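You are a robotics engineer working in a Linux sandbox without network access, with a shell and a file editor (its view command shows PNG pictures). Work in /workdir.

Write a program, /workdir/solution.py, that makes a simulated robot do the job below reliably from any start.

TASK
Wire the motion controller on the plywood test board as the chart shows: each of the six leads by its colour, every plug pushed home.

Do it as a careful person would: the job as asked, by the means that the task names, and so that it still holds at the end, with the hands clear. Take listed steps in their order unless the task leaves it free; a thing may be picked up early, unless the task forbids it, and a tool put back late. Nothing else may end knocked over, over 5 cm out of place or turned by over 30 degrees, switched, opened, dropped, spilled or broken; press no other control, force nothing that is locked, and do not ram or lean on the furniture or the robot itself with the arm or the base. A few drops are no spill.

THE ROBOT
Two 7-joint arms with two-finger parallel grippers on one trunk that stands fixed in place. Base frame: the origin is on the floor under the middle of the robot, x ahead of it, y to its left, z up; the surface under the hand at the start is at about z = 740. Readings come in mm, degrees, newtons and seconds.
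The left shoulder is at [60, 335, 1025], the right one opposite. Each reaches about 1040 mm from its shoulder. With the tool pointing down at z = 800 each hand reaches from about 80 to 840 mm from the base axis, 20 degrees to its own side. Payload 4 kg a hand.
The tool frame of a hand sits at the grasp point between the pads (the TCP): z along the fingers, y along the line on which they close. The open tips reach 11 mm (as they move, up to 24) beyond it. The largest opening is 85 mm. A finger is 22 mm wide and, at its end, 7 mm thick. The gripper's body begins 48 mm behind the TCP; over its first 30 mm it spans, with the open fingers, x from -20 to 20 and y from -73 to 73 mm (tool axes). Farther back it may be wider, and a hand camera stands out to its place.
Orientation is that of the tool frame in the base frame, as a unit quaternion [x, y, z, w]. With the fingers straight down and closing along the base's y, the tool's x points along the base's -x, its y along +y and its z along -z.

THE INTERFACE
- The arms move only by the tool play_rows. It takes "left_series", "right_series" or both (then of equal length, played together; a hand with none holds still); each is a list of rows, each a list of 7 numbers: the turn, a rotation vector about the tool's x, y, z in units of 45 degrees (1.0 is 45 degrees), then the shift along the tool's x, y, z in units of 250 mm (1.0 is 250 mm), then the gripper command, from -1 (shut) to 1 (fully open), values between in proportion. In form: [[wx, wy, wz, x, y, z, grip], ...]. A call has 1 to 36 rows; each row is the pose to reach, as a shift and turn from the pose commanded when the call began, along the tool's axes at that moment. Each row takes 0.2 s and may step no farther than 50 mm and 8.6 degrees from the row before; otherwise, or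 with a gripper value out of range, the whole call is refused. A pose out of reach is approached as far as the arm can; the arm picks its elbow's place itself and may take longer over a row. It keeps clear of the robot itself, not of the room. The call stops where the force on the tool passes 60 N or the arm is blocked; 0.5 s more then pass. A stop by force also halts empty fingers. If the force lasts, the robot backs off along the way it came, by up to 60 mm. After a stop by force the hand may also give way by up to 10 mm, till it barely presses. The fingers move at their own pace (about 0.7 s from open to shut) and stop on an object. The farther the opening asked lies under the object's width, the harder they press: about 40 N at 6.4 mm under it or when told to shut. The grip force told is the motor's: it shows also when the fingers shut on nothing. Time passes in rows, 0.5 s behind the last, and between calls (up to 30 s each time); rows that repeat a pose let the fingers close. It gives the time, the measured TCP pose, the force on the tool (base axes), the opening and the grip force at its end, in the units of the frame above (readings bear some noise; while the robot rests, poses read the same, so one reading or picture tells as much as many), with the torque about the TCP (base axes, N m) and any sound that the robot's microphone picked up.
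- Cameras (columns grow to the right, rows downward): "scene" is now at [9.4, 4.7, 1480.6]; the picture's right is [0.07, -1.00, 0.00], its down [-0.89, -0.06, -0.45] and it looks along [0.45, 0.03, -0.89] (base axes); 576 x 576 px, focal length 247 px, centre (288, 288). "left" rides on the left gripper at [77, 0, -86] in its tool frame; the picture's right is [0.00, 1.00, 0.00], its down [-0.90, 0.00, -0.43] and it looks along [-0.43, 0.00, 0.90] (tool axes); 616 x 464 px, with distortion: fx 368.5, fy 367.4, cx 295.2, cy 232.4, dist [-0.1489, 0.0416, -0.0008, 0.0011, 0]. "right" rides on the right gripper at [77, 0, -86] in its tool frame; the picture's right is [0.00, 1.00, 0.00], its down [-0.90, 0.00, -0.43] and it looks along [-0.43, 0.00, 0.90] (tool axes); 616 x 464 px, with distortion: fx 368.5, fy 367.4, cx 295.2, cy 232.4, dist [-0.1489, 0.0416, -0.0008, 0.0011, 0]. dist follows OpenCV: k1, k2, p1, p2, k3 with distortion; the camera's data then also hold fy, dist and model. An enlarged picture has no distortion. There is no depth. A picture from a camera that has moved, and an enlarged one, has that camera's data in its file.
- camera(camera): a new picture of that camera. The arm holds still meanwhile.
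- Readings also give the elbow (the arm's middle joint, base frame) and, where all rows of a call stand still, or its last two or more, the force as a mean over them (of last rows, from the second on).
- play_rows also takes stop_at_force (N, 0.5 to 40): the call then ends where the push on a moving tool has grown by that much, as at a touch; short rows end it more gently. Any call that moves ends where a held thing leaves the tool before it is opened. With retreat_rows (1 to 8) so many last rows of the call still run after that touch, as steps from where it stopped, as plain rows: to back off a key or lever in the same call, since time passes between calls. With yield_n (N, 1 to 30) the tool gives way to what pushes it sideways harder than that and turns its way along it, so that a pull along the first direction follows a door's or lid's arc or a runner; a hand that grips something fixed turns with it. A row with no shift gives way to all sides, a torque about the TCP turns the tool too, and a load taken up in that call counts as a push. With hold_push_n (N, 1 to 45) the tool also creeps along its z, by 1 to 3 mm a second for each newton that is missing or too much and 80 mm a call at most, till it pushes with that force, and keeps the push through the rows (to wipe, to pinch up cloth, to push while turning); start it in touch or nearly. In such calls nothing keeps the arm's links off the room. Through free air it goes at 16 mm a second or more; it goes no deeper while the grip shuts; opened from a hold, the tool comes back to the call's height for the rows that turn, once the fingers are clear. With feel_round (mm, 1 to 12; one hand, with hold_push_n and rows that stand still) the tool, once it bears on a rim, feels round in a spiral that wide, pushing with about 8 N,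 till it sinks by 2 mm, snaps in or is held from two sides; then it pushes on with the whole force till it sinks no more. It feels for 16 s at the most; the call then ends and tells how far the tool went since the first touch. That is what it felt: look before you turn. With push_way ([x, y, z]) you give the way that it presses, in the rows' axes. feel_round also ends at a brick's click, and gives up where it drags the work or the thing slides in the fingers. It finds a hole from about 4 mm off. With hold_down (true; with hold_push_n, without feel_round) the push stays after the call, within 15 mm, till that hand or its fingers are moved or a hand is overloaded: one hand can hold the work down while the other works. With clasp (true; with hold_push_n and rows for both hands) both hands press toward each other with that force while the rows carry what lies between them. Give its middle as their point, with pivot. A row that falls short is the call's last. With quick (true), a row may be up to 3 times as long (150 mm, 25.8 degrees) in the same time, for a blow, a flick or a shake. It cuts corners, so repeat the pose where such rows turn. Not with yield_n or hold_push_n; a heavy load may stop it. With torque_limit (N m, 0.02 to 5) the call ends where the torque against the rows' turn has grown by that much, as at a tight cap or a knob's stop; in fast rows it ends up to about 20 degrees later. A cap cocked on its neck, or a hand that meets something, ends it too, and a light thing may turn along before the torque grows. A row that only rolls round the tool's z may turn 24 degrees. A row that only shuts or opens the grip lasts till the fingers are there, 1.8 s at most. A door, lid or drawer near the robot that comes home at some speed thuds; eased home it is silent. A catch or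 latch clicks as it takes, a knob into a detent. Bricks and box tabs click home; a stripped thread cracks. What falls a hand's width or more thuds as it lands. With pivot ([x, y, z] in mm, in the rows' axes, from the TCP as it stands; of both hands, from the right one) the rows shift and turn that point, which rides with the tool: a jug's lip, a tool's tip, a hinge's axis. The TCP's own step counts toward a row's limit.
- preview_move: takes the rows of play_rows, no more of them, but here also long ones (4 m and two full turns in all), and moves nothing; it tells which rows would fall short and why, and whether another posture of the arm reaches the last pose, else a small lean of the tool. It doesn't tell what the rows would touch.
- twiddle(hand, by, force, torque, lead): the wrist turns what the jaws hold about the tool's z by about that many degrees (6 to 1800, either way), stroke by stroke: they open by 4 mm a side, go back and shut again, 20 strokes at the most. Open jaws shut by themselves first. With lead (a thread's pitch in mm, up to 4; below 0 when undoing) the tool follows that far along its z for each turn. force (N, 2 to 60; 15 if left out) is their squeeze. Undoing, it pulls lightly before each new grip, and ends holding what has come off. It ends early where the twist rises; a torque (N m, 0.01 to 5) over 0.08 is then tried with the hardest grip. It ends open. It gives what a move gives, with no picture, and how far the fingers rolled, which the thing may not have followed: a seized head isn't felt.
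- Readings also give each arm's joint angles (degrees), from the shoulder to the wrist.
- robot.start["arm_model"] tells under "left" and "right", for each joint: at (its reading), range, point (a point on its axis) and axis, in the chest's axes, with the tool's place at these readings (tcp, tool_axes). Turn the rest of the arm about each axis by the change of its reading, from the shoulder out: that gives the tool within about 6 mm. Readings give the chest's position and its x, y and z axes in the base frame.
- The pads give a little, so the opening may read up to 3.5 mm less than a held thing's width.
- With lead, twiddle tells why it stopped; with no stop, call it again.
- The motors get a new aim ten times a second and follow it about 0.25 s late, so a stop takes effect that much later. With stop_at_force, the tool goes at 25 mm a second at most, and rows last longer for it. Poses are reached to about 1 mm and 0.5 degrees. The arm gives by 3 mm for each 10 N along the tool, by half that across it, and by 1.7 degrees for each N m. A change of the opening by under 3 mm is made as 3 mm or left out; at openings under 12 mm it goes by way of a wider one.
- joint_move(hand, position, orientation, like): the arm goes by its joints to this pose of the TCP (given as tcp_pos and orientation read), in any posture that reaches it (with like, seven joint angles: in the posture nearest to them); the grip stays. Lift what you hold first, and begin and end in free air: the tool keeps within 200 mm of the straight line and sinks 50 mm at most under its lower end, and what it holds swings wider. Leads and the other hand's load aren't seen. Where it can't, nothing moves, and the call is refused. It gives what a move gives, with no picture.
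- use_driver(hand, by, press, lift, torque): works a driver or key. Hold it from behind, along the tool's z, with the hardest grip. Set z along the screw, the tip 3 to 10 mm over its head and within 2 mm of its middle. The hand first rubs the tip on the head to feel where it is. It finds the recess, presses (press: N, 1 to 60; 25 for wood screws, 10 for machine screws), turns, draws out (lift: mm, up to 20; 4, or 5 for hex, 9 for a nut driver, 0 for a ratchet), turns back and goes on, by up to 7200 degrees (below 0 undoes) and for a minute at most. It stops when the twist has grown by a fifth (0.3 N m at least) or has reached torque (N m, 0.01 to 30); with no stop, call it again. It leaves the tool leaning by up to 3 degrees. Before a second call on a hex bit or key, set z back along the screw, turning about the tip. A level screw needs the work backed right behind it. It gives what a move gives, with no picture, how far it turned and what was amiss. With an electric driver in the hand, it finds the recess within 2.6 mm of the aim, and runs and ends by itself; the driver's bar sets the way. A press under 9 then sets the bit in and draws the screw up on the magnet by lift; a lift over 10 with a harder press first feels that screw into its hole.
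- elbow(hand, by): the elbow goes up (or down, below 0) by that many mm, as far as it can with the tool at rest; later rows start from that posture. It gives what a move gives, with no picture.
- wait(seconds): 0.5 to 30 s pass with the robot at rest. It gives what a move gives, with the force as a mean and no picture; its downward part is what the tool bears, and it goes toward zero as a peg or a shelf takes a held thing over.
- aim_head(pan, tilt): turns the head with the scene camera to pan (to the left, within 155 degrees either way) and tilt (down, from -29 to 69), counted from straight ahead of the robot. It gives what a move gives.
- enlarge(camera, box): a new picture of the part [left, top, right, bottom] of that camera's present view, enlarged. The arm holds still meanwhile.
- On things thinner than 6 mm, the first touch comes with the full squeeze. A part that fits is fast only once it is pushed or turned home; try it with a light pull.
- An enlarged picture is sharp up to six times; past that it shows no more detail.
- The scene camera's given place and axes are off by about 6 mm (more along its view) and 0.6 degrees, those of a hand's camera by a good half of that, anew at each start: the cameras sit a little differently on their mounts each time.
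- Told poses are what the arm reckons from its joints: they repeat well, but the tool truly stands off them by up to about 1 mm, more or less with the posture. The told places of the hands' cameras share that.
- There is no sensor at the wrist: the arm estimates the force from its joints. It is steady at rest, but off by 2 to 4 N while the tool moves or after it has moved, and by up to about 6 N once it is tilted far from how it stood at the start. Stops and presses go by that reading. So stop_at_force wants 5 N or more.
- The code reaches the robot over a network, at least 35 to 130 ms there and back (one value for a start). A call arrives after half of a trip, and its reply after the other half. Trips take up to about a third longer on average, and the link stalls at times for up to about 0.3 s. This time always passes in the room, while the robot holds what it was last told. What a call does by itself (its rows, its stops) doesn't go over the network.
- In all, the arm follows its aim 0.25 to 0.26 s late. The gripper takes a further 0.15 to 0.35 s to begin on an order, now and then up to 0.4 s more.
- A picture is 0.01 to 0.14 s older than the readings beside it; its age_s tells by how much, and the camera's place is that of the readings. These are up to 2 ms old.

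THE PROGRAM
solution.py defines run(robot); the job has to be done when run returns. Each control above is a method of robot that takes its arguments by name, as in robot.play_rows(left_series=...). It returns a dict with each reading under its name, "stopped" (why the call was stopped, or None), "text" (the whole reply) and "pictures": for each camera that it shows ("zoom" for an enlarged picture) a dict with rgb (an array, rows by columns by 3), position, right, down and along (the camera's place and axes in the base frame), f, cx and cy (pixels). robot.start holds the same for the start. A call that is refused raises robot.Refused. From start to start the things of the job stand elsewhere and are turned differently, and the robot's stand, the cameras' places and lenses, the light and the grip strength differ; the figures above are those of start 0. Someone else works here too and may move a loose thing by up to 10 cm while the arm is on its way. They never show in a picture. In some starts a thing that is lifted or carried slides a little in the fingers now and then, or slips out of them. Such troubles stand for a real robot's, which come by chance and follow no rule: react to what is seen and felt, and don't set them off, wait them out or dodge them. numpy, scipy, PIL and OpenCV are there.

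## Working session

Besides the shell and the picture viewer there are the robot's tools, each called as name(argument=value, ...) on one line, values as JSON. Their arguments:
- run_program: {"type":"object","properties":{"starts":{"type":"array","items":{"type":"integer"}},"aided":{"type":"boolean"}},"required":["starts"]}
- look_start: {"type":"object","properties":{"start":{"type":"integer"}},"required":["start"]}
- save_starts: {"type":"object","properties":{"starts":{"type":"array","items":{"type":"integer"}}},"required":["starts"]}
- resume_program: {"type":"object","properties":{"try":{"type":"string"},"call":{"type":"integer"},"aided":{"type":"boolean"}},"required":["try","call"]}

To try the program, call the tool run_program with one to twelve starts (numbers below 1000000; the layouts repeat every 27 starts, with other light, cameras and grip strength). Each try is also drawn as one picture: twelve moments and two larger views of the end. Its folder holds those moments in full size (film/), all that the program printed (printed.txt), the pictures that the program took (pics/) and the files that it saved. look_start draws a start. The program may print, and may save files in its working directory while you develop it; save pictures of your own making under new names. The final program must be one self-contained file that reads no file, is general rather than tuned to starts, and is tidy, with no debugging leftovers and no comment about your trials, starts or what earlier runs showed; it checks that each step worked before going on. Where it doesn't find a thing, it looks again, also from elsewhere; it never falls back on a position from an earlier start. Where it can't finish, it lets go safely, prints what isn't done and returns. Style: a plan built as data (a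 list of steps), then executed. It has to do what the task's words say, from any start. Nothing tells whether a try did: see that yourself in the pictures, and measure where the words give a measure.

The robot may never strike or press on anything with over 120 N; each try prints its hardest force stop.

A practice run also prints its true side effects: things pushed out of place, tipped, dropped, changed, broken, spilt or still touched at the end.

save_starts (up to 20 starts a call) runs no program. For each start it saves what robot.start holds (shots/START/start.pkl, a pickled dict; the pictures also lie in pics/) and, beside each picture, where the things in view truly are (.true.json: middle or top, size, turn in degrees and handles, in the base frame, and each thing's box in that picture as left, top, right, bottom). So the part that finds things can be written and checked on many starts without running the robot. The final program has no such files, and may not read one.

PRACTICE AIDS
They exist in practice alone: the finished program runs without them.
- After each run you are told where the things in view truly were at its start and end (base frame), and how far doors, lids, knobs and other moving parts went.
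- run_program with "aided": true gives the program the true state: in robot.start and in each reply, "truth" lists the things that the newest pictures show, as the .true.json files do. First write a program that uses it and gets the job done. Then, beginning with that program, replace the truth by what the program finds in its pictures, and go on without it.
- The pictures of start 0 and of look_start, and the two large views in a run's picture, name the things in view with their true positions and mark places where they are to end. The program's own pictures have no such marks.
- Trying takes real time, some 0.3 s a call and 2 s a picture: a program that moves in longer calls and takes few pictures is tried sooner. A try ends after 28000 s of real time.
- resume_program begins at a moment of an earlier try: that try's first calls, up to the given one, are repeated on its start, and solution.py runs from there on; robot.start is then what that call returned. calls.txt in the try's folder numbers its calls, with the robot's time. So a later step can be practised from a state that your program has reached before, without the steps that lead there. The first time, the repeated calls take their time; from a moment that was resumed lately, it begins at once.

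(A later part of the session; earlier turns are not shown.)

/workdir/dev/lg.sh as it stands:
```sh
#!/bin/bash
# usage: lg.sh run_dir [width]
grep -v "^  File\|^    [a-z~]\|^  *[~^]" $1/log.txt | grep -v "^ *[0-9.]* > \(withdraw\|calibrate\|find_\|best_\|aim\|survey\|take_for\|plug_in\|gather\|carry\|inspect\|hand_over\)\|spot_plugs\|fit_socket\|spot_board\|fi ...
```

View /workdir/out/a.png

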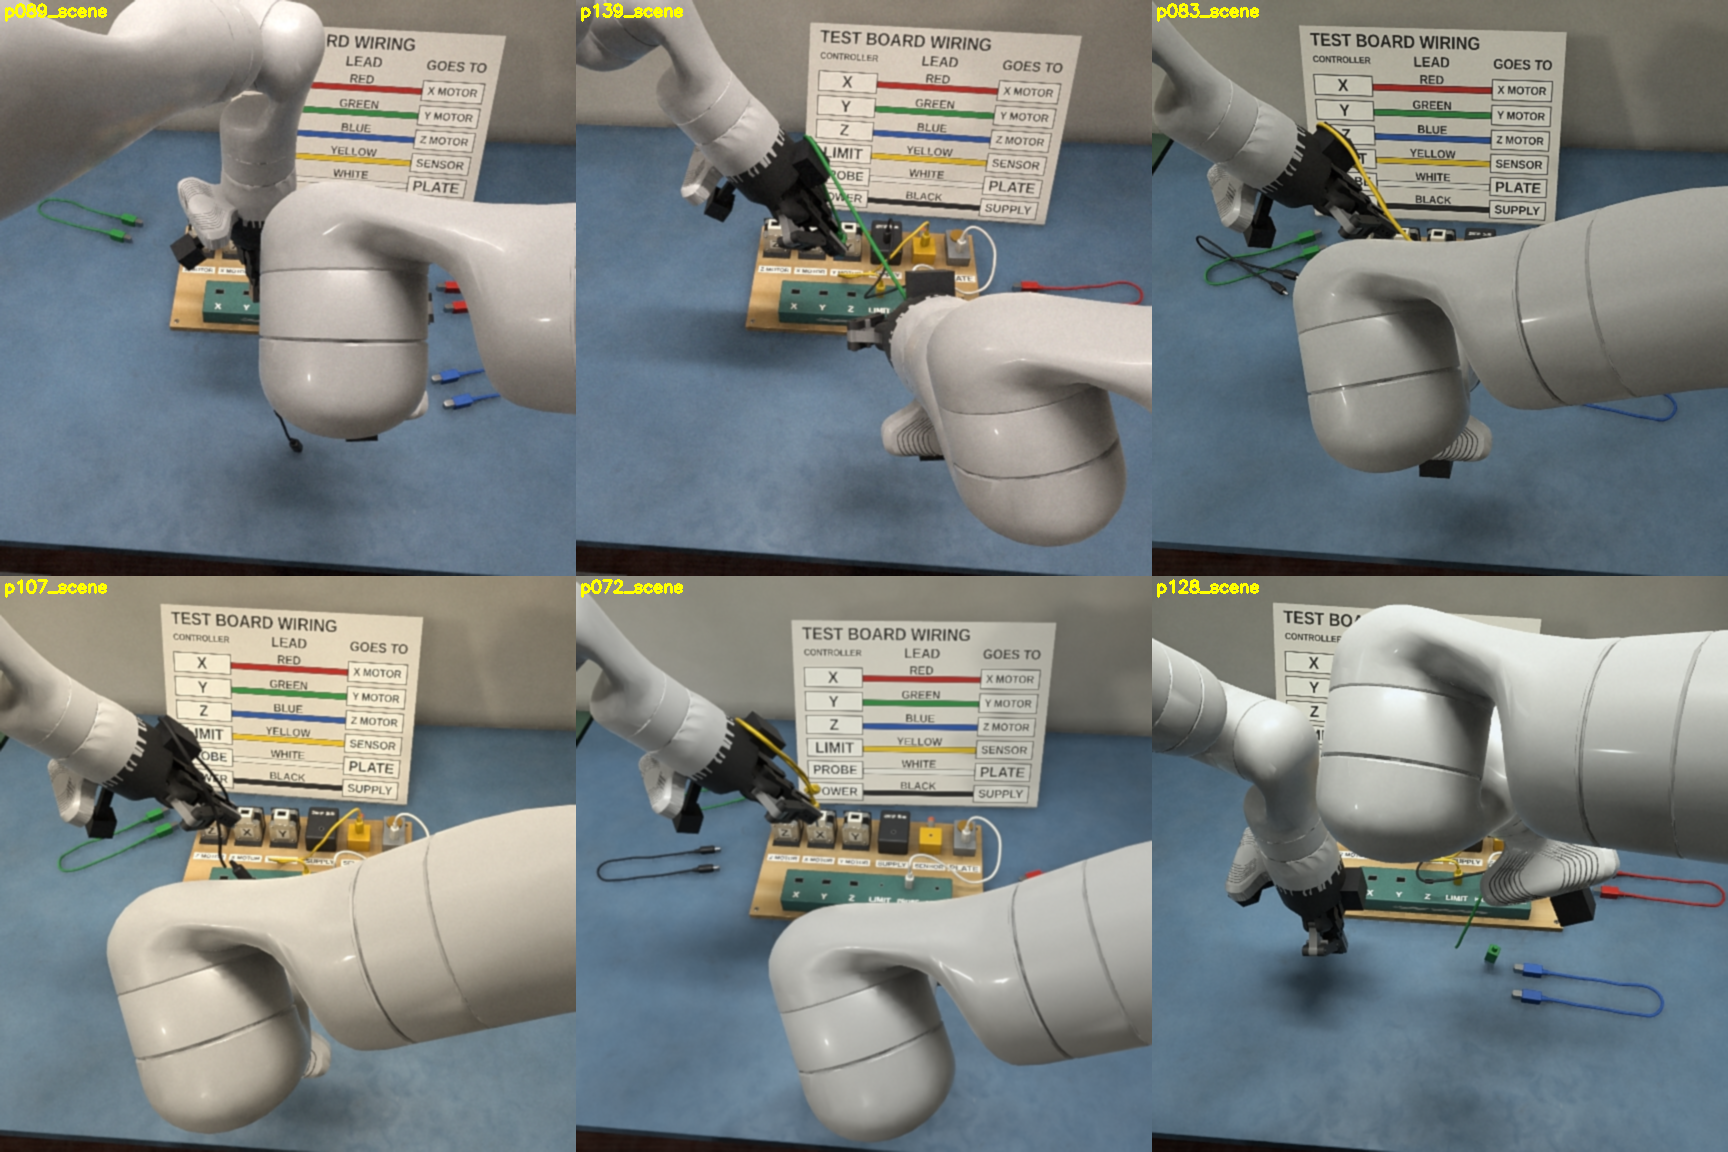

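```bash
cd /workdir && sed -n '/pick_up green/,/664.1/p' runs/017_start7/log.txt | grep -v "moved px\|withdraw" | cut -c1-260 | sed 's/  */ /g'; dev/lg.sh runs/017_start7 170 | sed -n '/664.1 SETBACK in gather/,$p' | head -24; echo; dev/lg.sh runs/017_start9 170 | head -50
```

```text
 526.9 > pick_up green
 526.9 > find_lead green
 526.9 SNAP parked pic95
 526.9 spot_plugs pic96 -> [[0.9813786 <[680.9 281.1 747.6] z[ 6. -57. 0.] x[57. 6. -0.]>] [0.9491239 <[715. 289.1 747.6] z[ 18. -54. 0.] x[54. 18. -0.]>]]
 535.0 > best_grasp left green
 535.0 spot_plugs pic97 -> [[0.8400724 <[721. 293.6 747.6] z[ 18. -54. 0.] x[54. 18. -0.]>] [0.81447333 <[686.9 285.6 747.6] z[ 6. -57. 0.] x[57. 6. -0.]>]]
 547.5 < pick_up None | l [410 300 1169] w14.0 F[0 0 -1] q[-34 9 -46 77 6 97 71] | r [480 -290 1060] w85.3 F[1 -1 -1] q[12 15 9 86 -2 79 87]
 547.5 > reach_for_hanging left right green
 628.6 spot_hanging [117, 118] q 0.99 d [-10.4 -11.1 -17.3] tilt [ 0.4 -0.9] 1 yaw 174 ERR [-4.8 -2.1 3.5] yaw -101.0 tilt 2
 632.9 fit_plug [117, 118, 119, 120] q 0.50 d [ 4. 1.7 -3.8] tilt [-0.3 1.4] 1 yaw 170 ERR [-0.3 1.7 -0.3] yaw -101.0 tilt 2
 644.9 spot_hanging [122, 123] q 0.88 d [ 1.2 24.4 -4. ] tilt [3.6 1.2] 4 yaw 176 ERR [-2.8 -0.2 1.7] yaw -97.0 tilt 3
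 649.3 fit_plug [122, 123, 124, 125] q 0.82 d [-0.5 0.9 0.3] tilt [ 4.5 -0.6] 5 yaw 176 ERR [-3.6 1.5 2. ] yaw -97.0 tilt 3
 649.3 nose_is_broad pic125 -> True
 650.8 > take_for_pushing right green
 652.8 INHAND taken right green pic127 w 15.3 true centre off (plug axes) [-5.6 -1.1 1.9] yaw -94.0 tilt 4
 652.8 < take_for_pushing None | l [414 103 1162] w14.0 F[-1 0 0] q[16 16 -25 67 7 97 -134] | r [395 50 816] w15.3 F[-1 -2 0] q[75 39 12 115 68 26 45]
 652.8 > hand_over left right
 664.1 ! play_rows {} ['stopped in row 7 (left hand): the held thing left the tool; the commanded pose is now the measured one']
 672.3 > pick_up green
 672.3 < pick_up None | l [480 340 1060] w30.0 F[0 0 1] q[-6 16 -6 86 2 79 -90] | r [411 -97 1125] w15.3 F[1 -2 -2] q[66 14 2 93 44 85 116]
 672.3 > reach_for_hanging right left green
 699.5 spot_hanging [135, 136] q 0.84 d [ 13.9 -2.6 -16.9] tilt [ 8.3 -5.6] 10 yaw 77 ERR [-1.4 4.9 4.7] yaw 72.0 tilt 12
 712.3 spot_hanging [138, 139] q 0.94 d [ 3.1 -4.6 -4.7] tilt [11. -3.8] 12 yaw 92 ERR [ 1.1 0.4 -0.2] yaw 85.0 tilt 11
 724.9 spot_hanging [141, 142] q 0.95 d [-0.5 0.4 -0. ] tilt [ 9.4 -4.6] 11 yaw 90 ERR [ 1.4 -0.3 -0.5] yaw 82.0 tilt 11
 736.9 spot_hanging [144, 145] q 0.96 d [-0.7 1.1 0.8] tilt [10.1 -4.5] 11 yaw 91 ERR [1.3 0.3 0.3] yaw 82.0 tilt 11
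 748.9 spot_hanging [147, 148] q 0.93 d [0.5 0.7 0.6] tilt [10.6 -4.6] 12 yaw 91 ERR [0.4 1.8 1.1] yaw 81.0 tilt 11
 748.9 > put_down right
 774.7 SETBACK in reach_for_hanging the green plug does not hang free and square | l [480 340 1059] w85.3 F[0 1 0] q[-7 16 -7 86 2 79 -90] | r [481 -290 1060] w30.0 F[2 -3 0] q[12 16 9 86 -2 79 87]
 774.7 SNAP setback pic149
 774.7 > gather green
 774.7 > pick_up green
 774.7 > find_lead green
 774.7 SNAP parked pic150
 774.7 spot_plugs pic151 -> [[0.8710724 <[335. 82.9 747.6] z[-18. 54. 0.] x[-54. -18. 0.]>]]
 780.9 > best_grasp left green
 780.9 spot_plugs pic152 -> [[0.7564603 <[341. 82.9 747.6] z[-18. 54. 0.] x[-54. -18. 0.]>]]
 789.1 < pick_up None | l [344 70 1170] w14.0 F[-1 1 -2] q[44 10 3 72 0 98 -153] | r [480 -290 1060] w30.0 F[-2 -4 1] q[12 16 9 86 -2 79 87]
 789.1 > reach_for_hanging left right green
 826.2 spot_hanging [160, 161] q 0.38 d [-7.8 -5.6 27.3] tilt [32.6 0.6] 33 yaw 146 ERR [ -5.9 -10.3 10.4] yaw -77.0 tilt 59
 836.8 spot_hanging [163, 164] q 0.56 d [-3.8 -4. 27.5] tilt [34.1 -2.1] 34 yaw -169 ERR [-3.4 -9.9 10.4] yaw -77.0 tilt 59
 851.2 spot_hanging [166, 167] q 0.98 d [ 5.8 12. -7.1] tilt [ 53.8 -23.3] 59 yaw 173 ERR [-2. 0.7 0.5] yaw -88.0 tilt 59
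 863.4 spot_hanging [169, 170] q 0.42 d [ -7.8 -13.2 6.2] tilt [31.7 1.6] 32 yaw 137 ERR [-5.8 -9.8 10.4] yaw -82.0 tilt 59
 873.9 spot_hanging [172, 173] q 0.58 d [-11.9 -11.2 9.6] tilt [35.2 -1.5] 35 yaw 136 ERR [-11.4 -9.3 13.4] yaw -82.0 tilt 59
 905.0 spot_hanging [179, 180] q 1.00 d [ -4.7 -16. -9.3] tilt [-49.8 -29.5] 58 yaw -137 ERR [-1.5 0.8 0.4] yaw 143.0 tilt 59
 918.1 spot_hanging [182, 183] q 0.88 d [ 3.3 -0.9 -3.6] tilt [-52.1 4. ] 52 yaw -180 ERR [ 1.8 0.6 -2. ] yaw 100.0 tilt 59
 918.1 > put_down left
 944.4 SETBACK in reach_for_hanging the green plug does not hang free and square | l [480 340 1060] w30.0 F[-1 -1 0] q[-7 16 -8 86 2 79 -91] | r [480 -290 1060] w85.3 F[-1 -2 -1] q[12 16 10 86 -3 79 87]
 944.4 SNAP setback pic184
 944.4 > gather green
 944.4 > pick_up green
 944.4 > find_lead green
 944.4 SNAP parked pic185
 944.4 spot_plugs pic186 -> [[0.99594206 <[364.5 279.1 747.6] z[46. 34. 0.] x[-34. 46. 0.]>]]
 949.4 > best_grasp left green
 949.4 spot_plugs pic187 -> [[0.9213706 <[369. 279.1 747.6] z[46. 34. 0.] x[-34. 46. 0.]>]]
 958.1 < pick_up None | l [358 271 1170] w14.0 F[0 0 -1] q[-8 -1 -18 84 0 96 -43] | r [480 -290 1060] w85.3 F[0 -3 -2] q[12 16 10 86 -2 79 87]
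 958.1 > reach_for_hanging left right green
 976.2 spot_hanging [189, 190] q 0.95 d [-0. 1. -0.6] tilt [-53.8 6. ] 54 yaw -178 ERR [-0.3 0.7 -0.3] yaw 101.0 tilt 59
 995.1 spot_hanging [194, 195] q 0.98 d [-2.8 -1.1 2.1] tilt [-55. 11.] 56 yaw -179 ERR [-1.3 0.7 1.1] yaw 99.0 tilt 59
1007.4 spot_hanging [197, 198] q 0.96 d [-2.2 -0.1 1.3] tilt [-55.8 13.6] 57 yaw -178 ERR [-3.3 -0.2 2.2] yaw 99.0 tilt 59
1024.1 spot_hanging [200, 201] q 0.40 d [-14. -11.3 5.6] tilt [32.6 2.9] 33 yaw 138 ERR [-6.7 -9. 10.7] yaw -84.0 tilt 59
1034.8 spot_hanging [203, 204] q 0.98 d [-8.3 2.4 0.3] tilt [ 54.3 -20.7] 58 yaw 172 ERR [-3.8 0. 2.1] yaw -86.0 tilt 59
1055.6 spot_hanging [208, 209] q 0.41 d [ -2.4 -14.1 4.4] tilt [33. 2.9] 33 yaw 141 ERR [-5.1 -9.8 10.4] yaw -76.0 tilt 59
1066.2 spot_hanging [211, 212] q 0.59 d [ 2.1 -13.4 2.2] tilt [35.2 -5.8] 36 yaw 155 ERR [-2.2 -9.5 8. ] yaw -76.0 tilt 59
1066.2 > put_down left
1092.9 SETBACK in reach_for_hanging the green plug does not hang free and square | l [480 340 1060] w30.0 F[-2 0 1] q[-7 16 -7 85 2 79 -90] | r [480 -290 1060] w85.3 F[-1 -4 2] q[12 16 9 86 -2 79 88]
1092.9 SNAP setback pic213
1092.9 ABORTED
1092.9 END
 664.1 SETBACK in gather the lead has slipped from the left hand | l [408 150 856] w0.0 F[0 1 -1] q[11 26 -16 114 3 38 -117] | r [410 -97 1103] w15.3 F[-1 0 -2] q[66 15 2
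 664.1 SNAP setback pic129
 672.3 > pick_up green
 672.3 > reach_for_hanging right left green
 699.5 spot_hanging [135, 136] q 0.84 d [ 13.9 -2.6 -16.9] tilt [ 8.3 -5.6] 10 yaw 77 ERR [-1.4 4.9 4.7] yaw 72.0 tilt 12
 712.3 spot_hanging [138, 139] q 0.94 d [ 3.1 -4.6 -4.7] tilt [11. -3.8] 12 yaw 92 ERR [ 1.1 0.4 -0.2] yaw 85.0 tilt 11
 724.9 spot_hanging [141, 142] q 0.95 d [-0.5 0.4 -0. ] tilt [ 9.4 -4.6] 11 yaw 90 ERR [ 1.4 -0.3 -0.5] yaw 82.0 tilt 11
 736.9 spot_hanging [144, 145] q 0.96 d [-0.7 1.1 0.8] tilt [10.1 -4.5] 11 yaw 91 ERR [1.3 0.3 0.3] yaw 82.0 tilt 11
 748.9 spot_hanging [147, 148] q 0.93 d [0.5 0.7 0.6] tilt [10.6 -4.6] 12 yaw 91 ERR [0.4 1.8 1.1] yaw 81.0 tilt 11
 748.9 > put_down right
 774.7 SETBACK in reach_for_hanging the green plug does not hang free and square | l [480 340 1059] w85.3 F[0 1 0] q[-7 16 -7 86 2 79 -90] | r [481 -290 1060] w30.0 F[2 -
 774.7 SNAP setback pic149
 774.7 > pick_up green
 789.1 > reach_for_hanging left right green
 826.2 spot_hanging [160, 161] q 0.38 d [-7.8 -5.6 27.3] tilt [32.6 0.6] 33 yaw 146 ERR [ -5.9 -10.3 10.4] yaw -77.0 tilt 59
 836.8 spot_hanging [163, 164] q 0.56 d [-3.8 -4. 27.5] tilt [34.1 -2.1] 34 yaw -169 ERR [-3.4 -9.9 10.4] yaw -77.0 tilt 59
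 851.2 spot_hanging [166, 167] q 0.98 d [ 5.8 12. -7.1] tilt [ 53.8 -23.3] 59 yaw 173 ERR [-2. 0.7 0.5] yaw -88.0 tilt 59
 863.4 spot_hanging [169, 170] q 0.42 d [ -7.8 -13.2 6.2] tilt [31.7 1.6] 32 yaw 137 ERR [-5.8 -9.8 10.4] yaw -82.0 tilt 59
 873.9 spot_hanging [172, 173] q 0.58 d [-11.9 -11.2 9.6] tilt [35.2 -1.5] 35 yaw 136 ERR [-11.4 -9.3 13.4] yaw -82.0 tilt 59
 905.0 spot_hanging [179, 180] q 1.00 d [ -4.7 -16. -9.3] tilt [-49.8 -29.5] 58 yaw -137 ERR [-1.5 0.8 0.4] yaw 143.0 tilt 59
 918.1 spot_hanging [182, 183] q 0.88 d [ 3.3 -0.9 -3.6] tilt [-52.1 4. ] 52 yaw -180 ERR [ 1.8 0.6 -2. ] yaw 100.0 tilt 59
 918.1 > put_down left
 944.4 SETBACK in reach_for_hanging the green plug does not hang free and square | l [480 340 1060] w30.0 F[-1 -1 0] q[-7 16 -8 86 2 79 -91] | r [480 -290 1060] w85.3 F[-
 944.4 SNAP setback pic184

 54.9 > pick_up white
 75.4 > reach_for_hanging right left white
 93.7 spot_hanging [9, 10] q 1.00 d [-5.6 -1.8 2.3] tilt [-2.1 1. ] 2 yaw 101 ERR [ 0.3 -0.8 -1.7] yaw -80.0 tilt 3
 98.0 fit_plug [9, 10, 11, 12] q 0.95 d [-0.1 0.3 0.4] tilt [-2. 1.1] 2 yaw 101 ERR [ 0.2 -0.5 -1.3] yaw -80.0 tilt 3
 102.2 INHAND taken left white pic14 w 11.9 [ 0.6 0.3 -1.1] yaw -79.0 tilt 3
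 116.5 > reach_for_hanging left right white
 138.6 spot_hanging [17, 18] q 1.00 d [-4.5 1.4 -2.4] tilt [-1.7 2. ] 3 yaw -131 ERR [0.6 0.3 0.6] yaw 96.0 tilt 2
 143.4 fit_plug [17, 18, 19, 20] q 0.86 d [-0.1 0.1 0.1] tilt [-1.3 1.9] 2 yaw 126 ERR [0.5 0.4 0.7] yaw 96.0 tilt 2
 148.5 INHAND taken right white pic22 w 13.2 [-4.2 0.8 -0.1] yaw 114.0 tilt 2
 164.0 INHAND aimed left white pic25 w 11.9 [ 0.7 -0.1 -1.3] yaw -60.0 tilt 1
 167.9 push 20.0, 'feel_round': 5} ['the left : [0.1, 0.7, -5.6]', 
 175.8 push 20.0, 'pivot': [6.45, 0.0, 32.0]} ['heard: snap']
 178.0 push 2} []
 198.2 INHAND aimed right white pic28 w 13.2 [-4.4 0.3 0.4] yaw 90.0 tilt 5
 215.7 push 20.0, 'feel_round': 5} ['the right : [5.4, 3.0, -1.4]']
 223.3 push 20.0, 'pivot': [6.45, 0.0, 32.0]} []
 225.5 push 2} []
 225.5 > unplug right
 236.8 INHAND aimed right white pic31 w 12.9 [-4.8 0.4 -0.7] yaw 90.0 tilt 8
 254.6 push 20.0, 'feel_round': 8} ['the right : [6.7, -1.9, -0.4]']
 262.2 push 20.0, 'pivot': [6.45, 0.0, 32.0]} []
 264.4 push 2} []
 264.4 > unplug right
 267.7 SETBACK in plug_in the white plug does not go into PROBE | l [480 340 1060] w30.0 F[-1 1 0] q[-6 16 -6 86 2 79 -90] | r [555 56 864] w12.9 F[2 0 1] q[46 42 -7 94 6
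 267.7 SNAP setback pic32
 267.7 > take_out left white
 283.7 INHAND taken left white pic33 w 12.5 [-0.1 0.2 1.8] yaw -61.0 tilt 2
 283.7 > unplug left
 287.8 ! play_rows {} ['heard: pop']
 294.1 > pick_up white
 305.6 > reach_for_hanging left right white
 317.0 spot_hanging [36, 37] q 0.58 d [-11.2 9.8 15.5] tilt [ 18.5 -33. ] 38 yaw 165 ERR [-1.2 1.1 1.3] yaw 112.0 tilt 41
 331.1 spot_hanging [39, 40] q 0.96 d [-0. -2.9 0.1] tilt [-25.2 -33.1] 42 yaw 148 ERR [ 0. -0. 0.4] yaw 53.0 tilt 41
 344.5 spot_hanging [42, 43] q 0.98 d [ 0.3 -2.8 -0.4] tilt [-26.2 -31.9] 41 yaw 149 ERR [ 0.6 0.3 -0.1] yaw 53.0 tilt 41
 357.7 spot_hanging [45, 46] q 0.95 d [ 0.5 -2.6 -0.7] tilt [-25.6 -32.3] 41 yaw 150 ERR [ 0.7 0.4 -0.3] yaw 53.0 tilt 41
 372.0 spot_hanging [48, 49] q 0.35 d [-15.8 20.7 31.1] tilt [ 13.8 -26.5] 30 yaw -172 ERR [-14.8 16.9 32.7] yaw 53.0 tilt 41
 383.0 spot_hanging [51, 52] q 0.98 d [ 0.3 -3.6 -0.4] tilt [-27.5 -31.6] 42 yaw -127 ERR [ 0.6 -0.4 -0.1] yaw 53.0 tilt 41
 383.0 > put_down left
 411.7 SETBACK in reach_for_hanging the white plug does not hang free and square | l [481 340 1060] w30.0 F[-2 1 0] q[-7 16 -8 85 2 79 -91] | r [480 -290 1060] w85.1 F[2 
 411.7 SNAP setback pic53
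 411.7 > pick_up white
 434.5 > reach_for_hanging left right white
 453.9 spot_hanging [57, 58] q 0.67 d [35.9 28.9 43. ] tilt [ 26.3 -28.7] 39 yaw 130 ERR [0.6 0.9 0.7] yaw 128.0 tilt 41
 468.1 spot_hanging [60, 61] q 0.85 d [ 1.9 1. -0.6] tilt [ 25.1 -32.6] 41 yaw -141 ERR [1. 0.3 0.8] yaw 128.0 tilt 41
 481.6 spot_hanging [63, 64] q 0.81 d [1.4 1.1 0. ] tilt [ 24.5 -33.1] 41 yaw -140 ERR [0.4 0.5 1.4] yaw 128.0 tilt 41
 495.1 spot_hanging [66, 67] q 0.80 d [ 1.9 1.3 -0.4] tilt [ 25.4 -33.6] 42 yaw -131 ERR [0.9 0.6 0.9] yaw 128.0 tilt 41
 522.0 spot_hanging [73, 74] q 0.79 d [ 3.1 1.6 -0.9] tilt [ 25.3 -34.8] 43 yaw -131 ERR [1.9 0.8 0.2] yaw 128.0 tilt 41
 522.0 > put_down left
 527.2 ! play_rows {} ['the right upper arm leant on something, up to 17 N', 'stopped in row 10 (right hand): the arm was blocked (upper arm on something outside); the co
 548.2 SETBACK in reach_for_hanging the white plug does not hang free and square | l [480 340 1060] w30.0 F[-3 2 0] q[-7 16 -7 86 2 79 -91] | r [480 -290 1060] w85.1 F[0 
```

```bash
cd /workdir && ls && wc -l src/* dev/* && cat src/a_base.py src/b_motion.py
```

```text
dev
out
pics
runs
shots
solution.py
src
src_v1
src_v2
start0
    65 src/a_base.py
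   272 src/b_motion.py
   160 src/c_picture.py
   246 src/d_things.py
   580 src/e_job.py
    57 dev/ba.py
     2 dev/build.sh
    13 dev/common.py
   119 dev/debug.py
    31 dev/e1.py
    38 dev/e2.py
    28 dev/e3.py
    22 dev/e4.py
    17 dev/e5.py
    23 dev/e6.py
    31 dev/e7.py
    51 dev/e8.py
    60 dev/e9.py
     7 dev/exp1.py
    74 dev/fake.py
    33 dev/kin.py
     3 dev/lg.sh
    68 dev/lib0.py
    14 dev/mont.py
    12 dev/pk.py
    22 dev/r1.py
    12 dev/sheet.py
    63 dev/sim1.py
    19 dev/sim2.py
    26 dev/t1.py
    26 dev/t2.py
    20 dev/t3.py
    34 dev/t4.py
    25 dev/t5.py
    63 dev/util.py
    18 dev/v1.py
    21 dev/v2.py
    21 dev/v3.py
    13 dev/v4.py
    28 dev/v5.py
    10 dev/v6.py
    14 dev/v7.py
    14 dev/v8.py
    10 dev/w1.py
    13 dev/x1.py
    12 dev/x2.py
    26 dev/x3.py
    50 dev/x4.py
    10 dev/x5.py
     7 dev/x6.py
     8 dev/y1.py
    11 dev/y2.py
    13 dev/y3.py
     9 dev/y4.py
    15 dev/z1.py
  2659 total
"""Wire the motion controller on the test board as its chart shows.

A lead is lifted by one plug so that the other hangs straight down.  Each hand
then takes one hanging plug in a grasp fit for pushing, and both plugs are
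steered into their sockets by the hand cameras and pushed until they snap home.
Lengths are in mm, angles in degrees, forces in newtons.
"""
import math
import re
from collections import namedtuple
from contextlib import suppress
from dataclasses import dataclass

import cv2
import numpy as np
from scipy.spatial.transform import Rotation

AHEAD, LEFT, UP = np.eye(3)


class Setback(Exception):
    """A step did not have the effect that it should have."""


# ---------------------------------------------------------------- geometry

def unit(v):
    return np.asarray(v, float) / np.linalg.norm(v)


def level(v):
    """The horizontal direction of a vector."""
    return unit([v[0], v[1], 0.0])


def turn(vector):
    """The rotation matrix of a rotation vector in degrees."""
    return Rotation.from_rotvec(vector, degrees=True).as_matrix()


def turn_vector(matrix):
    return Rotation.from_matrix(matrix).as_rotvec(degrees=True)


def leaning(side, angle=0.0):
    """Tool axes with the camera on the given side and the wrist leant toward it."""
    side, a = level(side), math.radians(angle)
    x = side * math.cos(a) - UP * math.sin(a)
    z = -side * math.sin(a) - UP * math.cos(a)
    return np.column_stack([x, np.cross(z, x), z])


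def tilt_and_yaw(axes):
    """Split tool axes into a yaw about the vertical and the tilt that follows it."""
    hinge = np.cross(-UP, axes[:, 2])
    size = np.linalg.norm(hinge)
    tilt = hinge / max(size, 1e-9) * math.degrees(math.atan2(size, -axes[2, 2]))
    x = turn(-tilt) @ axes[:, 0]
    return tilt, math.degrees(math.atan2(x[1], x[0]))


def from_tilt_and_yaw(tilt, yaw):
    return turn(tilt) @ turn(UP * yaw) @ leaning(AHEAD)


# ---------------------------------------------------------------- the arms

WRIST_BACK = 310.0          # from the TCP back to the wrist joint
WRIST_REACH = 715.0         # usable distance from the shoulder to the wrist
OPEN, SHUT = 85.0, 0.0
ROWS_PER_CALL = 36
DEGREES_PER_ROW = 8.0
OVERSTRAIN = 1e4
ROWS_PER_SWING = 6          # the period of a hanging lead


class Chain:
    """The joint model of one arm."""

    def __init__(self, start, hand):
        model = start['arm_model'][hand]
        chest = np.array(start['chest axes'], float).T
        origin = np.array(start['chest position'], float)
        self.at = np.array(model['at'], float)
        self.low, self.high = np.array(model['range'], float).T
        self.points = np.array(model['point']) @ chest.T + origin
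        self.axes = np.array([unit(a) for a in model['axis']]) @ chest.T
        self.tcp = chest @ model['tcp'] + origin
        self.tool = Rotation.from_matrix(chest @ np.array(model['tool_axes']).T).as_matrix()
        self.shoulder = self.points[1]

    def forward(self, angles):
        """The TCP, the tool axes, and the joints' points and axes."""
        spin, shift, points, axes = np.eye(3), np.zeros(3), [], []
        for own, point, axis in zip(turn(self.axes * (angles - self.at)[:, None]), self.points, self.axes):
            points.append(spin @ point + shift)
            axes.append(spin @ axis)
            shift = shift + spin @ (point - own @ point)
            spin = spin @ own
        return spin @ self.tcp + shift, spin @ self.tool, np.array(points), np.array(axes)

    def inverse(self, place, axes, angles):
        """The posture nearest to the given one that has this pose, or None."""
        for _ in range(40):
            tcp, tool, points, hinges = self.forward(angles)
            error = np.r_[(place - tcp) / 200, np.radians(turn_vector(axes @ tool.T))]
            if np.linalg.norm(error) < 2e-3:
                return angles
            jacobian = np.vstack([np.cross(hinges, tcp - points).T / 200, hinges.T])
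            step = np.degrees(jacobian.T @ np.linalg.solve(jacobian @ jacobian.T + 2e-3 * np.eye(6), error))
            angles = angles + step * min(1.0, 20 / np.abs(step).max())
        return None

    def reaches(self, place, direction):
        """Whether the tool can point that way at a place, with neither the arm stretched nor the wrist bent too far."""
        to_wrist = place - WRIST_BACK * direction - self.shoulder
        span, (upper, fore) = np.linalg.norm(to_wrist), np.linalg.norm(np.diff(self.points[1::2], axis=0), axis=1)
        if span > WRIST_REACH:
            return False
        bend = math.acos(to_wrist @ direction / span) - math.acos((span ** 2 + fore ** 2 - upper ** 2) / (2 * span * fore))
        return math.degrees(bend) < self.high[5] - 4

    def room(self, angles):
        """How far each joint is from the end of its range."""
        return np.minimum(angles - self.low, self.high - angles)

    def elbow_up(self, place, axes):
        """The posture for this pose with the elbow on top and no joint flipped, or None."""
        to_wrist = place - WRIST_BACK * axes[:, 2] - self.shoulder
        bearing = math.degrees(math.atan2(to_wrist[1], to_wrist[0])) * np.sign(self.axes[0, 2])
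        found = [self.inverse(place, axes, np.array([bearing, 30, 0, 85, 0, 65, roll], float))
                 for roll in (-120, 0, 120)]
        found = [q for q in found if q is not None and q[5] > 0 and self.room(q).min() > 0]
        return max(found, key=lambda q: self.forward(q)[2][3, 2]) if found else None

    def strain(self, poses, angles):
        """How awkward it is to follow the poses from this posture; past OVERSTRAIN, the joints may not do it."""
        side, cost = np.sign(self.shoulder[1]), 0.0
        for place, axes in poses:
            following = self.inverse(place, axes, angles)
            if following is None:
                return OVERSTRAIN * len(poses)
            points, room = self.forward(following)[2], self.room(following)
            elbow_out = side * points[3, 1] - max(side * self.shoulder[1], side * points[5, 1])
            cost += (1 + (np.abs(following - angles).max() / 10) ** 2 + np.maximum(0, 12 - room).sum()
                     + max(0.0, elbow_out - 40) + 10 * (following[5] < 5) + OVERSTRAIN * (room.min() < 0))
            angles = following
        return cost


class Arm:
    """One arm, with the pose that it was last told to have."""

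    def __init__(self, cell, hand):
        self.cell, self.hand = cell, hand
        self.chain = Chain(cell.robot.start, hand)
        self.outward = LEFT * np.sign(self.chain.shoulder[1])
        self.side = LEFT if hand == 'left' else -AHEAD          # to which it leans when it pushes a plug
        self.opening = min(self.width, OPEN)
        self.camera_shift = np.zeros(3)
        self.held = None
        self.take_measured_pose()

    def reading(self, name):
        return np.array(self.cell.readings[f'{self.hand}_{name}'], float)

    @property
    def width(self):
        return float(self.reading('grip_width'))

    @property
    def measured(self):
        return self.reading('tcp_pos'), Rotation.from_quat(self.reading('orientation')).as_matrix()

    @property
    def plug(self):
        """The pose of the plug that it holds."""
        place, axes = self.measured
        return Pose(place + axes @ self.held.plug.place, axes @ self.held.plug.axes)

    def is_at(self, place, axes, distance, angle):
        """Whether the tool is within so many mm and degrees of a pose."""
        own = Pose(*self.measured)
        return np.linalg.norm(own.place - place) <= distance and np.linalg.norm(turn_vector(own.axes @ axes.T)) <= angle

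    def take_measured_pose(self):
        self.place, self.axes = self.measured

    def within_reach(self, place, axes):
        """The axes, leant toward the shoulder as far as it takes to reach the place."""
        hinge = np.cross(level(place - self.chain.shoulder), UP)
        for angle in range(0, 80, 2):
            leant = turn(hinge * angle) @ axes
            if self.chain.reaches(place, leant[:, 2]):
                return leant
        raise Setback(f'the {self.hand} hand cannot reach {np.round(place)}')

    def routes(self, place, axes, step, rows):
        """Straight ways to a pose: yawing either way round, leant throughout or upright in between.

        With a lead in hand, the speed rises and falls over one period of its swing, which leaves it still.
        """
        ramp = ROWS_PER_SWING if self.held else 1
        (tilt0, yaw0), (tilt1, yaw1) = tilt_and_yaw(self.axes), tilt_and_yaw(axes)
        short = (yaw1 - yaw0 + 180) % 360 - 180
        for yaw in (short, short - math.copysign(360, short)):
            first, last = np.r_[tilt0, yaw0], np.r_[tilt1, yaw0 + yaw]
            for corners in ([first, last], [first, first * [0, 0, 0, 1], last * [0, 0, 0, 1], last]):
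                corners = np.array(corners)
                legs = np.diff(corners, axis=0)
                tilts, yaws = np.linalg.norm(legs[:, :3], axis=1), np.abs(legs[:, 3])
                marks = np.r_[0, np.cumsum(np.sqrt(tilts ** 2 + tilts * yaws + yaws ** 2) + 1e-6)]
                count = math.ceil(max(1, rows - ramp + 1, marks[-1] / DEGREES_PER_ROW,
                                      np.linalg.norm(place - self.place) / step))
                shares = np.cumsum(np.convolve(np.ones(count), np.ones(ramp))) / (count * ramp)
                angles = np.column_stack([np.interp(shares * marks[-1], marks, c) for c in corners.T])
                yield [(self.place + (place - self.place) * s, from_tilt_and_yaw(a[:3], a[3]))
                       for s, a in zip(shares, angles)]

    def route(self, place, axes, step, rows=1):
        """The easiest straight way to a pose, and its strain."""
        angles, best, least = self.reading('joint angles'), None, math.inf
        for poses in self.routes(place, axes, step, rows):
            cost = self.chain.strain(poses, angles)
            if cost < least:
                best, least = poses, cost
            if least < 3 * len(poses):
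                break
        return best, least

    def rows(self, poses):
        return [[*(turn_vector(self.axes.T @ axes) / 45).tolist(), *(self.axes.T @ (place - self.place) / 250).tolist(),
                 2 * self.opening / OPEN - 1] for place, axes in poses]

    def move(self, place=None, axes=None, step=40.0, **options):
        place = self.place if place is None else place
        return self.cell.move({self: (place, self.axes if axes is None else axes)}, step, **options)

    def go(self, place, axes, step):
        """Go through free air to a pose: straight if the joints allow it."""
        if self.route(place, axes, step)[1] < OVERSTRAIN:
            self.move(place, axes, step)
        else:
            self.swing_to(place, axes)

    def grip(self, opening):
        self.opening = opening
        return self.cell.play({self: [(self.place, self.axes)] * 2})

    def swing_to(self, place, axes):
        """Go to a pose by the joints, ending with the elbow on top."""
        posture = self.chain.elbow_up(place, axes)
        if posture is None:
            raise Setback(f'the {self.hand} arm has no posture for {np.round(place)}')
        self.cell.call('joint_move', hand=self.hand, position=place.tolist(),
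                       orientation=Rotation.from_matrix(axes).as_quat().tolist(), like=posture.tolist())
        self.take_measured_pose()

    def look(self, at=None, field=None):
        """A picture from this hand, or an enlarged one that shows `field` mm around a point."""
        return self.cell.look(self.hand, at, field, self.measured[1] @ self.camera_shift)


class Cell:
    """The robot: its two arms, its cameras and its latest readings."""

    def __init__(self, robot):
        self.robot, self.readings = robot, robot.start
        self.left, self.right = self.arms = Arm(self, 'left'), Arm(self, 'right')
        self.table_colour = {}

    def other(self, arm):
        return self.right if arm is self.left else self.left

    def call(self, tool, **arguments):
        try:
            self.readings = getattr(self.robot, tool)(**arguments)
        except self.robot.Refused as refusal:
            raise Setback(f'{tool} was refused: {refusal}') from None
        return self.readings

    def play(self, series, **options):
        """Play equally long lists of poses, one for each arm that moves, till they end or are stopped."""
        length = len(next(iter(series.values())))
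        size = math.ceil(length / math.ceil(length / ROWS_PER_CALL))
        for first in range(0, length, size):
            part = {arm: poses[first:first + size] for arm, poses in series.items()}
            reply = self.call('play_rows', **{f'{arm.hand}_series': arm.rows(p) for arm, p in part.items()}, **options)
            for arm, poses in part.items():
                arm.place, arm.axes = poses[-1]
                if reply['stopped'] or not arm.is_at(*poses[-1], 3, 2):
                    arm.take_measured_pose()
            if reply['stopped']:
                break
        return reply

    def move(self, goals, step=40.0, **options):
        """Move one arm or both in straight lines; only a stop that was asked for is in order."""
        for _ in range(2):
            series = {arm: arm.route(*goal, step)[0] for arm, goal in goals.items()}
            while min(map(len, series.values())) < (rows := max(map(len, series.values()))):
                series = {arm: poses if len(poses) == rows else arm.route(*goals[arm], step, rows)[0]
                          for arm, poses in series.items()}
            reply = self.play(series, **options)
            if 'stop_at_force' in options:
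                return reply
            if reply['stopped']:
                raise Setback(reply['stopped'])
            short = [arm for arm, goal in goals.items() if not arm.is_at(*goal, 3, 2)]
            if not short:
                return reply
        if not all(arm.is_at(*goals[arm], 8, 5) for arm in short):
            raise Setback(f'the {short[0].hand} hand fell short of {np.round(goals[short[0]][0])}')
        return reply

    def look(self, camera, at=None, field=None, shift=np.zeros(3)):
        if at is None:
            return Picture(self.robot.camera(camera=camera)['pictures'][camera], shift, self.table_colour.get(camera))
        view = self.view(camera, shift)
        size = np.array(view.size, float)
        half = size / 2 * np.clip(field * view.scale(at) / size[1], 1 / 6, 1)
        middle = np.clip(view.project(at), half, size - half)
        reply = self.robot.enlarge(camera=camera, box=np.r_[middle - half, middle + half].tolist())
        return Picture(reply['pictures']['zoom'], shift, self.table_colour.get(camera))

    def view(self, camera, shift):
        """Where a camera now is, reckoned from its first picture without taking another."""
        if camera == 'scene':
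            return self.overview
        start, (place, axes) = self.robot.start, getattr(self, camera).measured
        moved = axes @ Rotation.from_quat(start[camera + '_orientation']).as_matrix().T
        data = dict(start['pictures'][camera])
        data['position'] = place + moved @ (np.array(data['position']) - start[camera + '_tcp_pos'])
        data.update({name: moved @ data[name] for name in ('right', 'down', 'along')})
        return Picture(data, shift)
```

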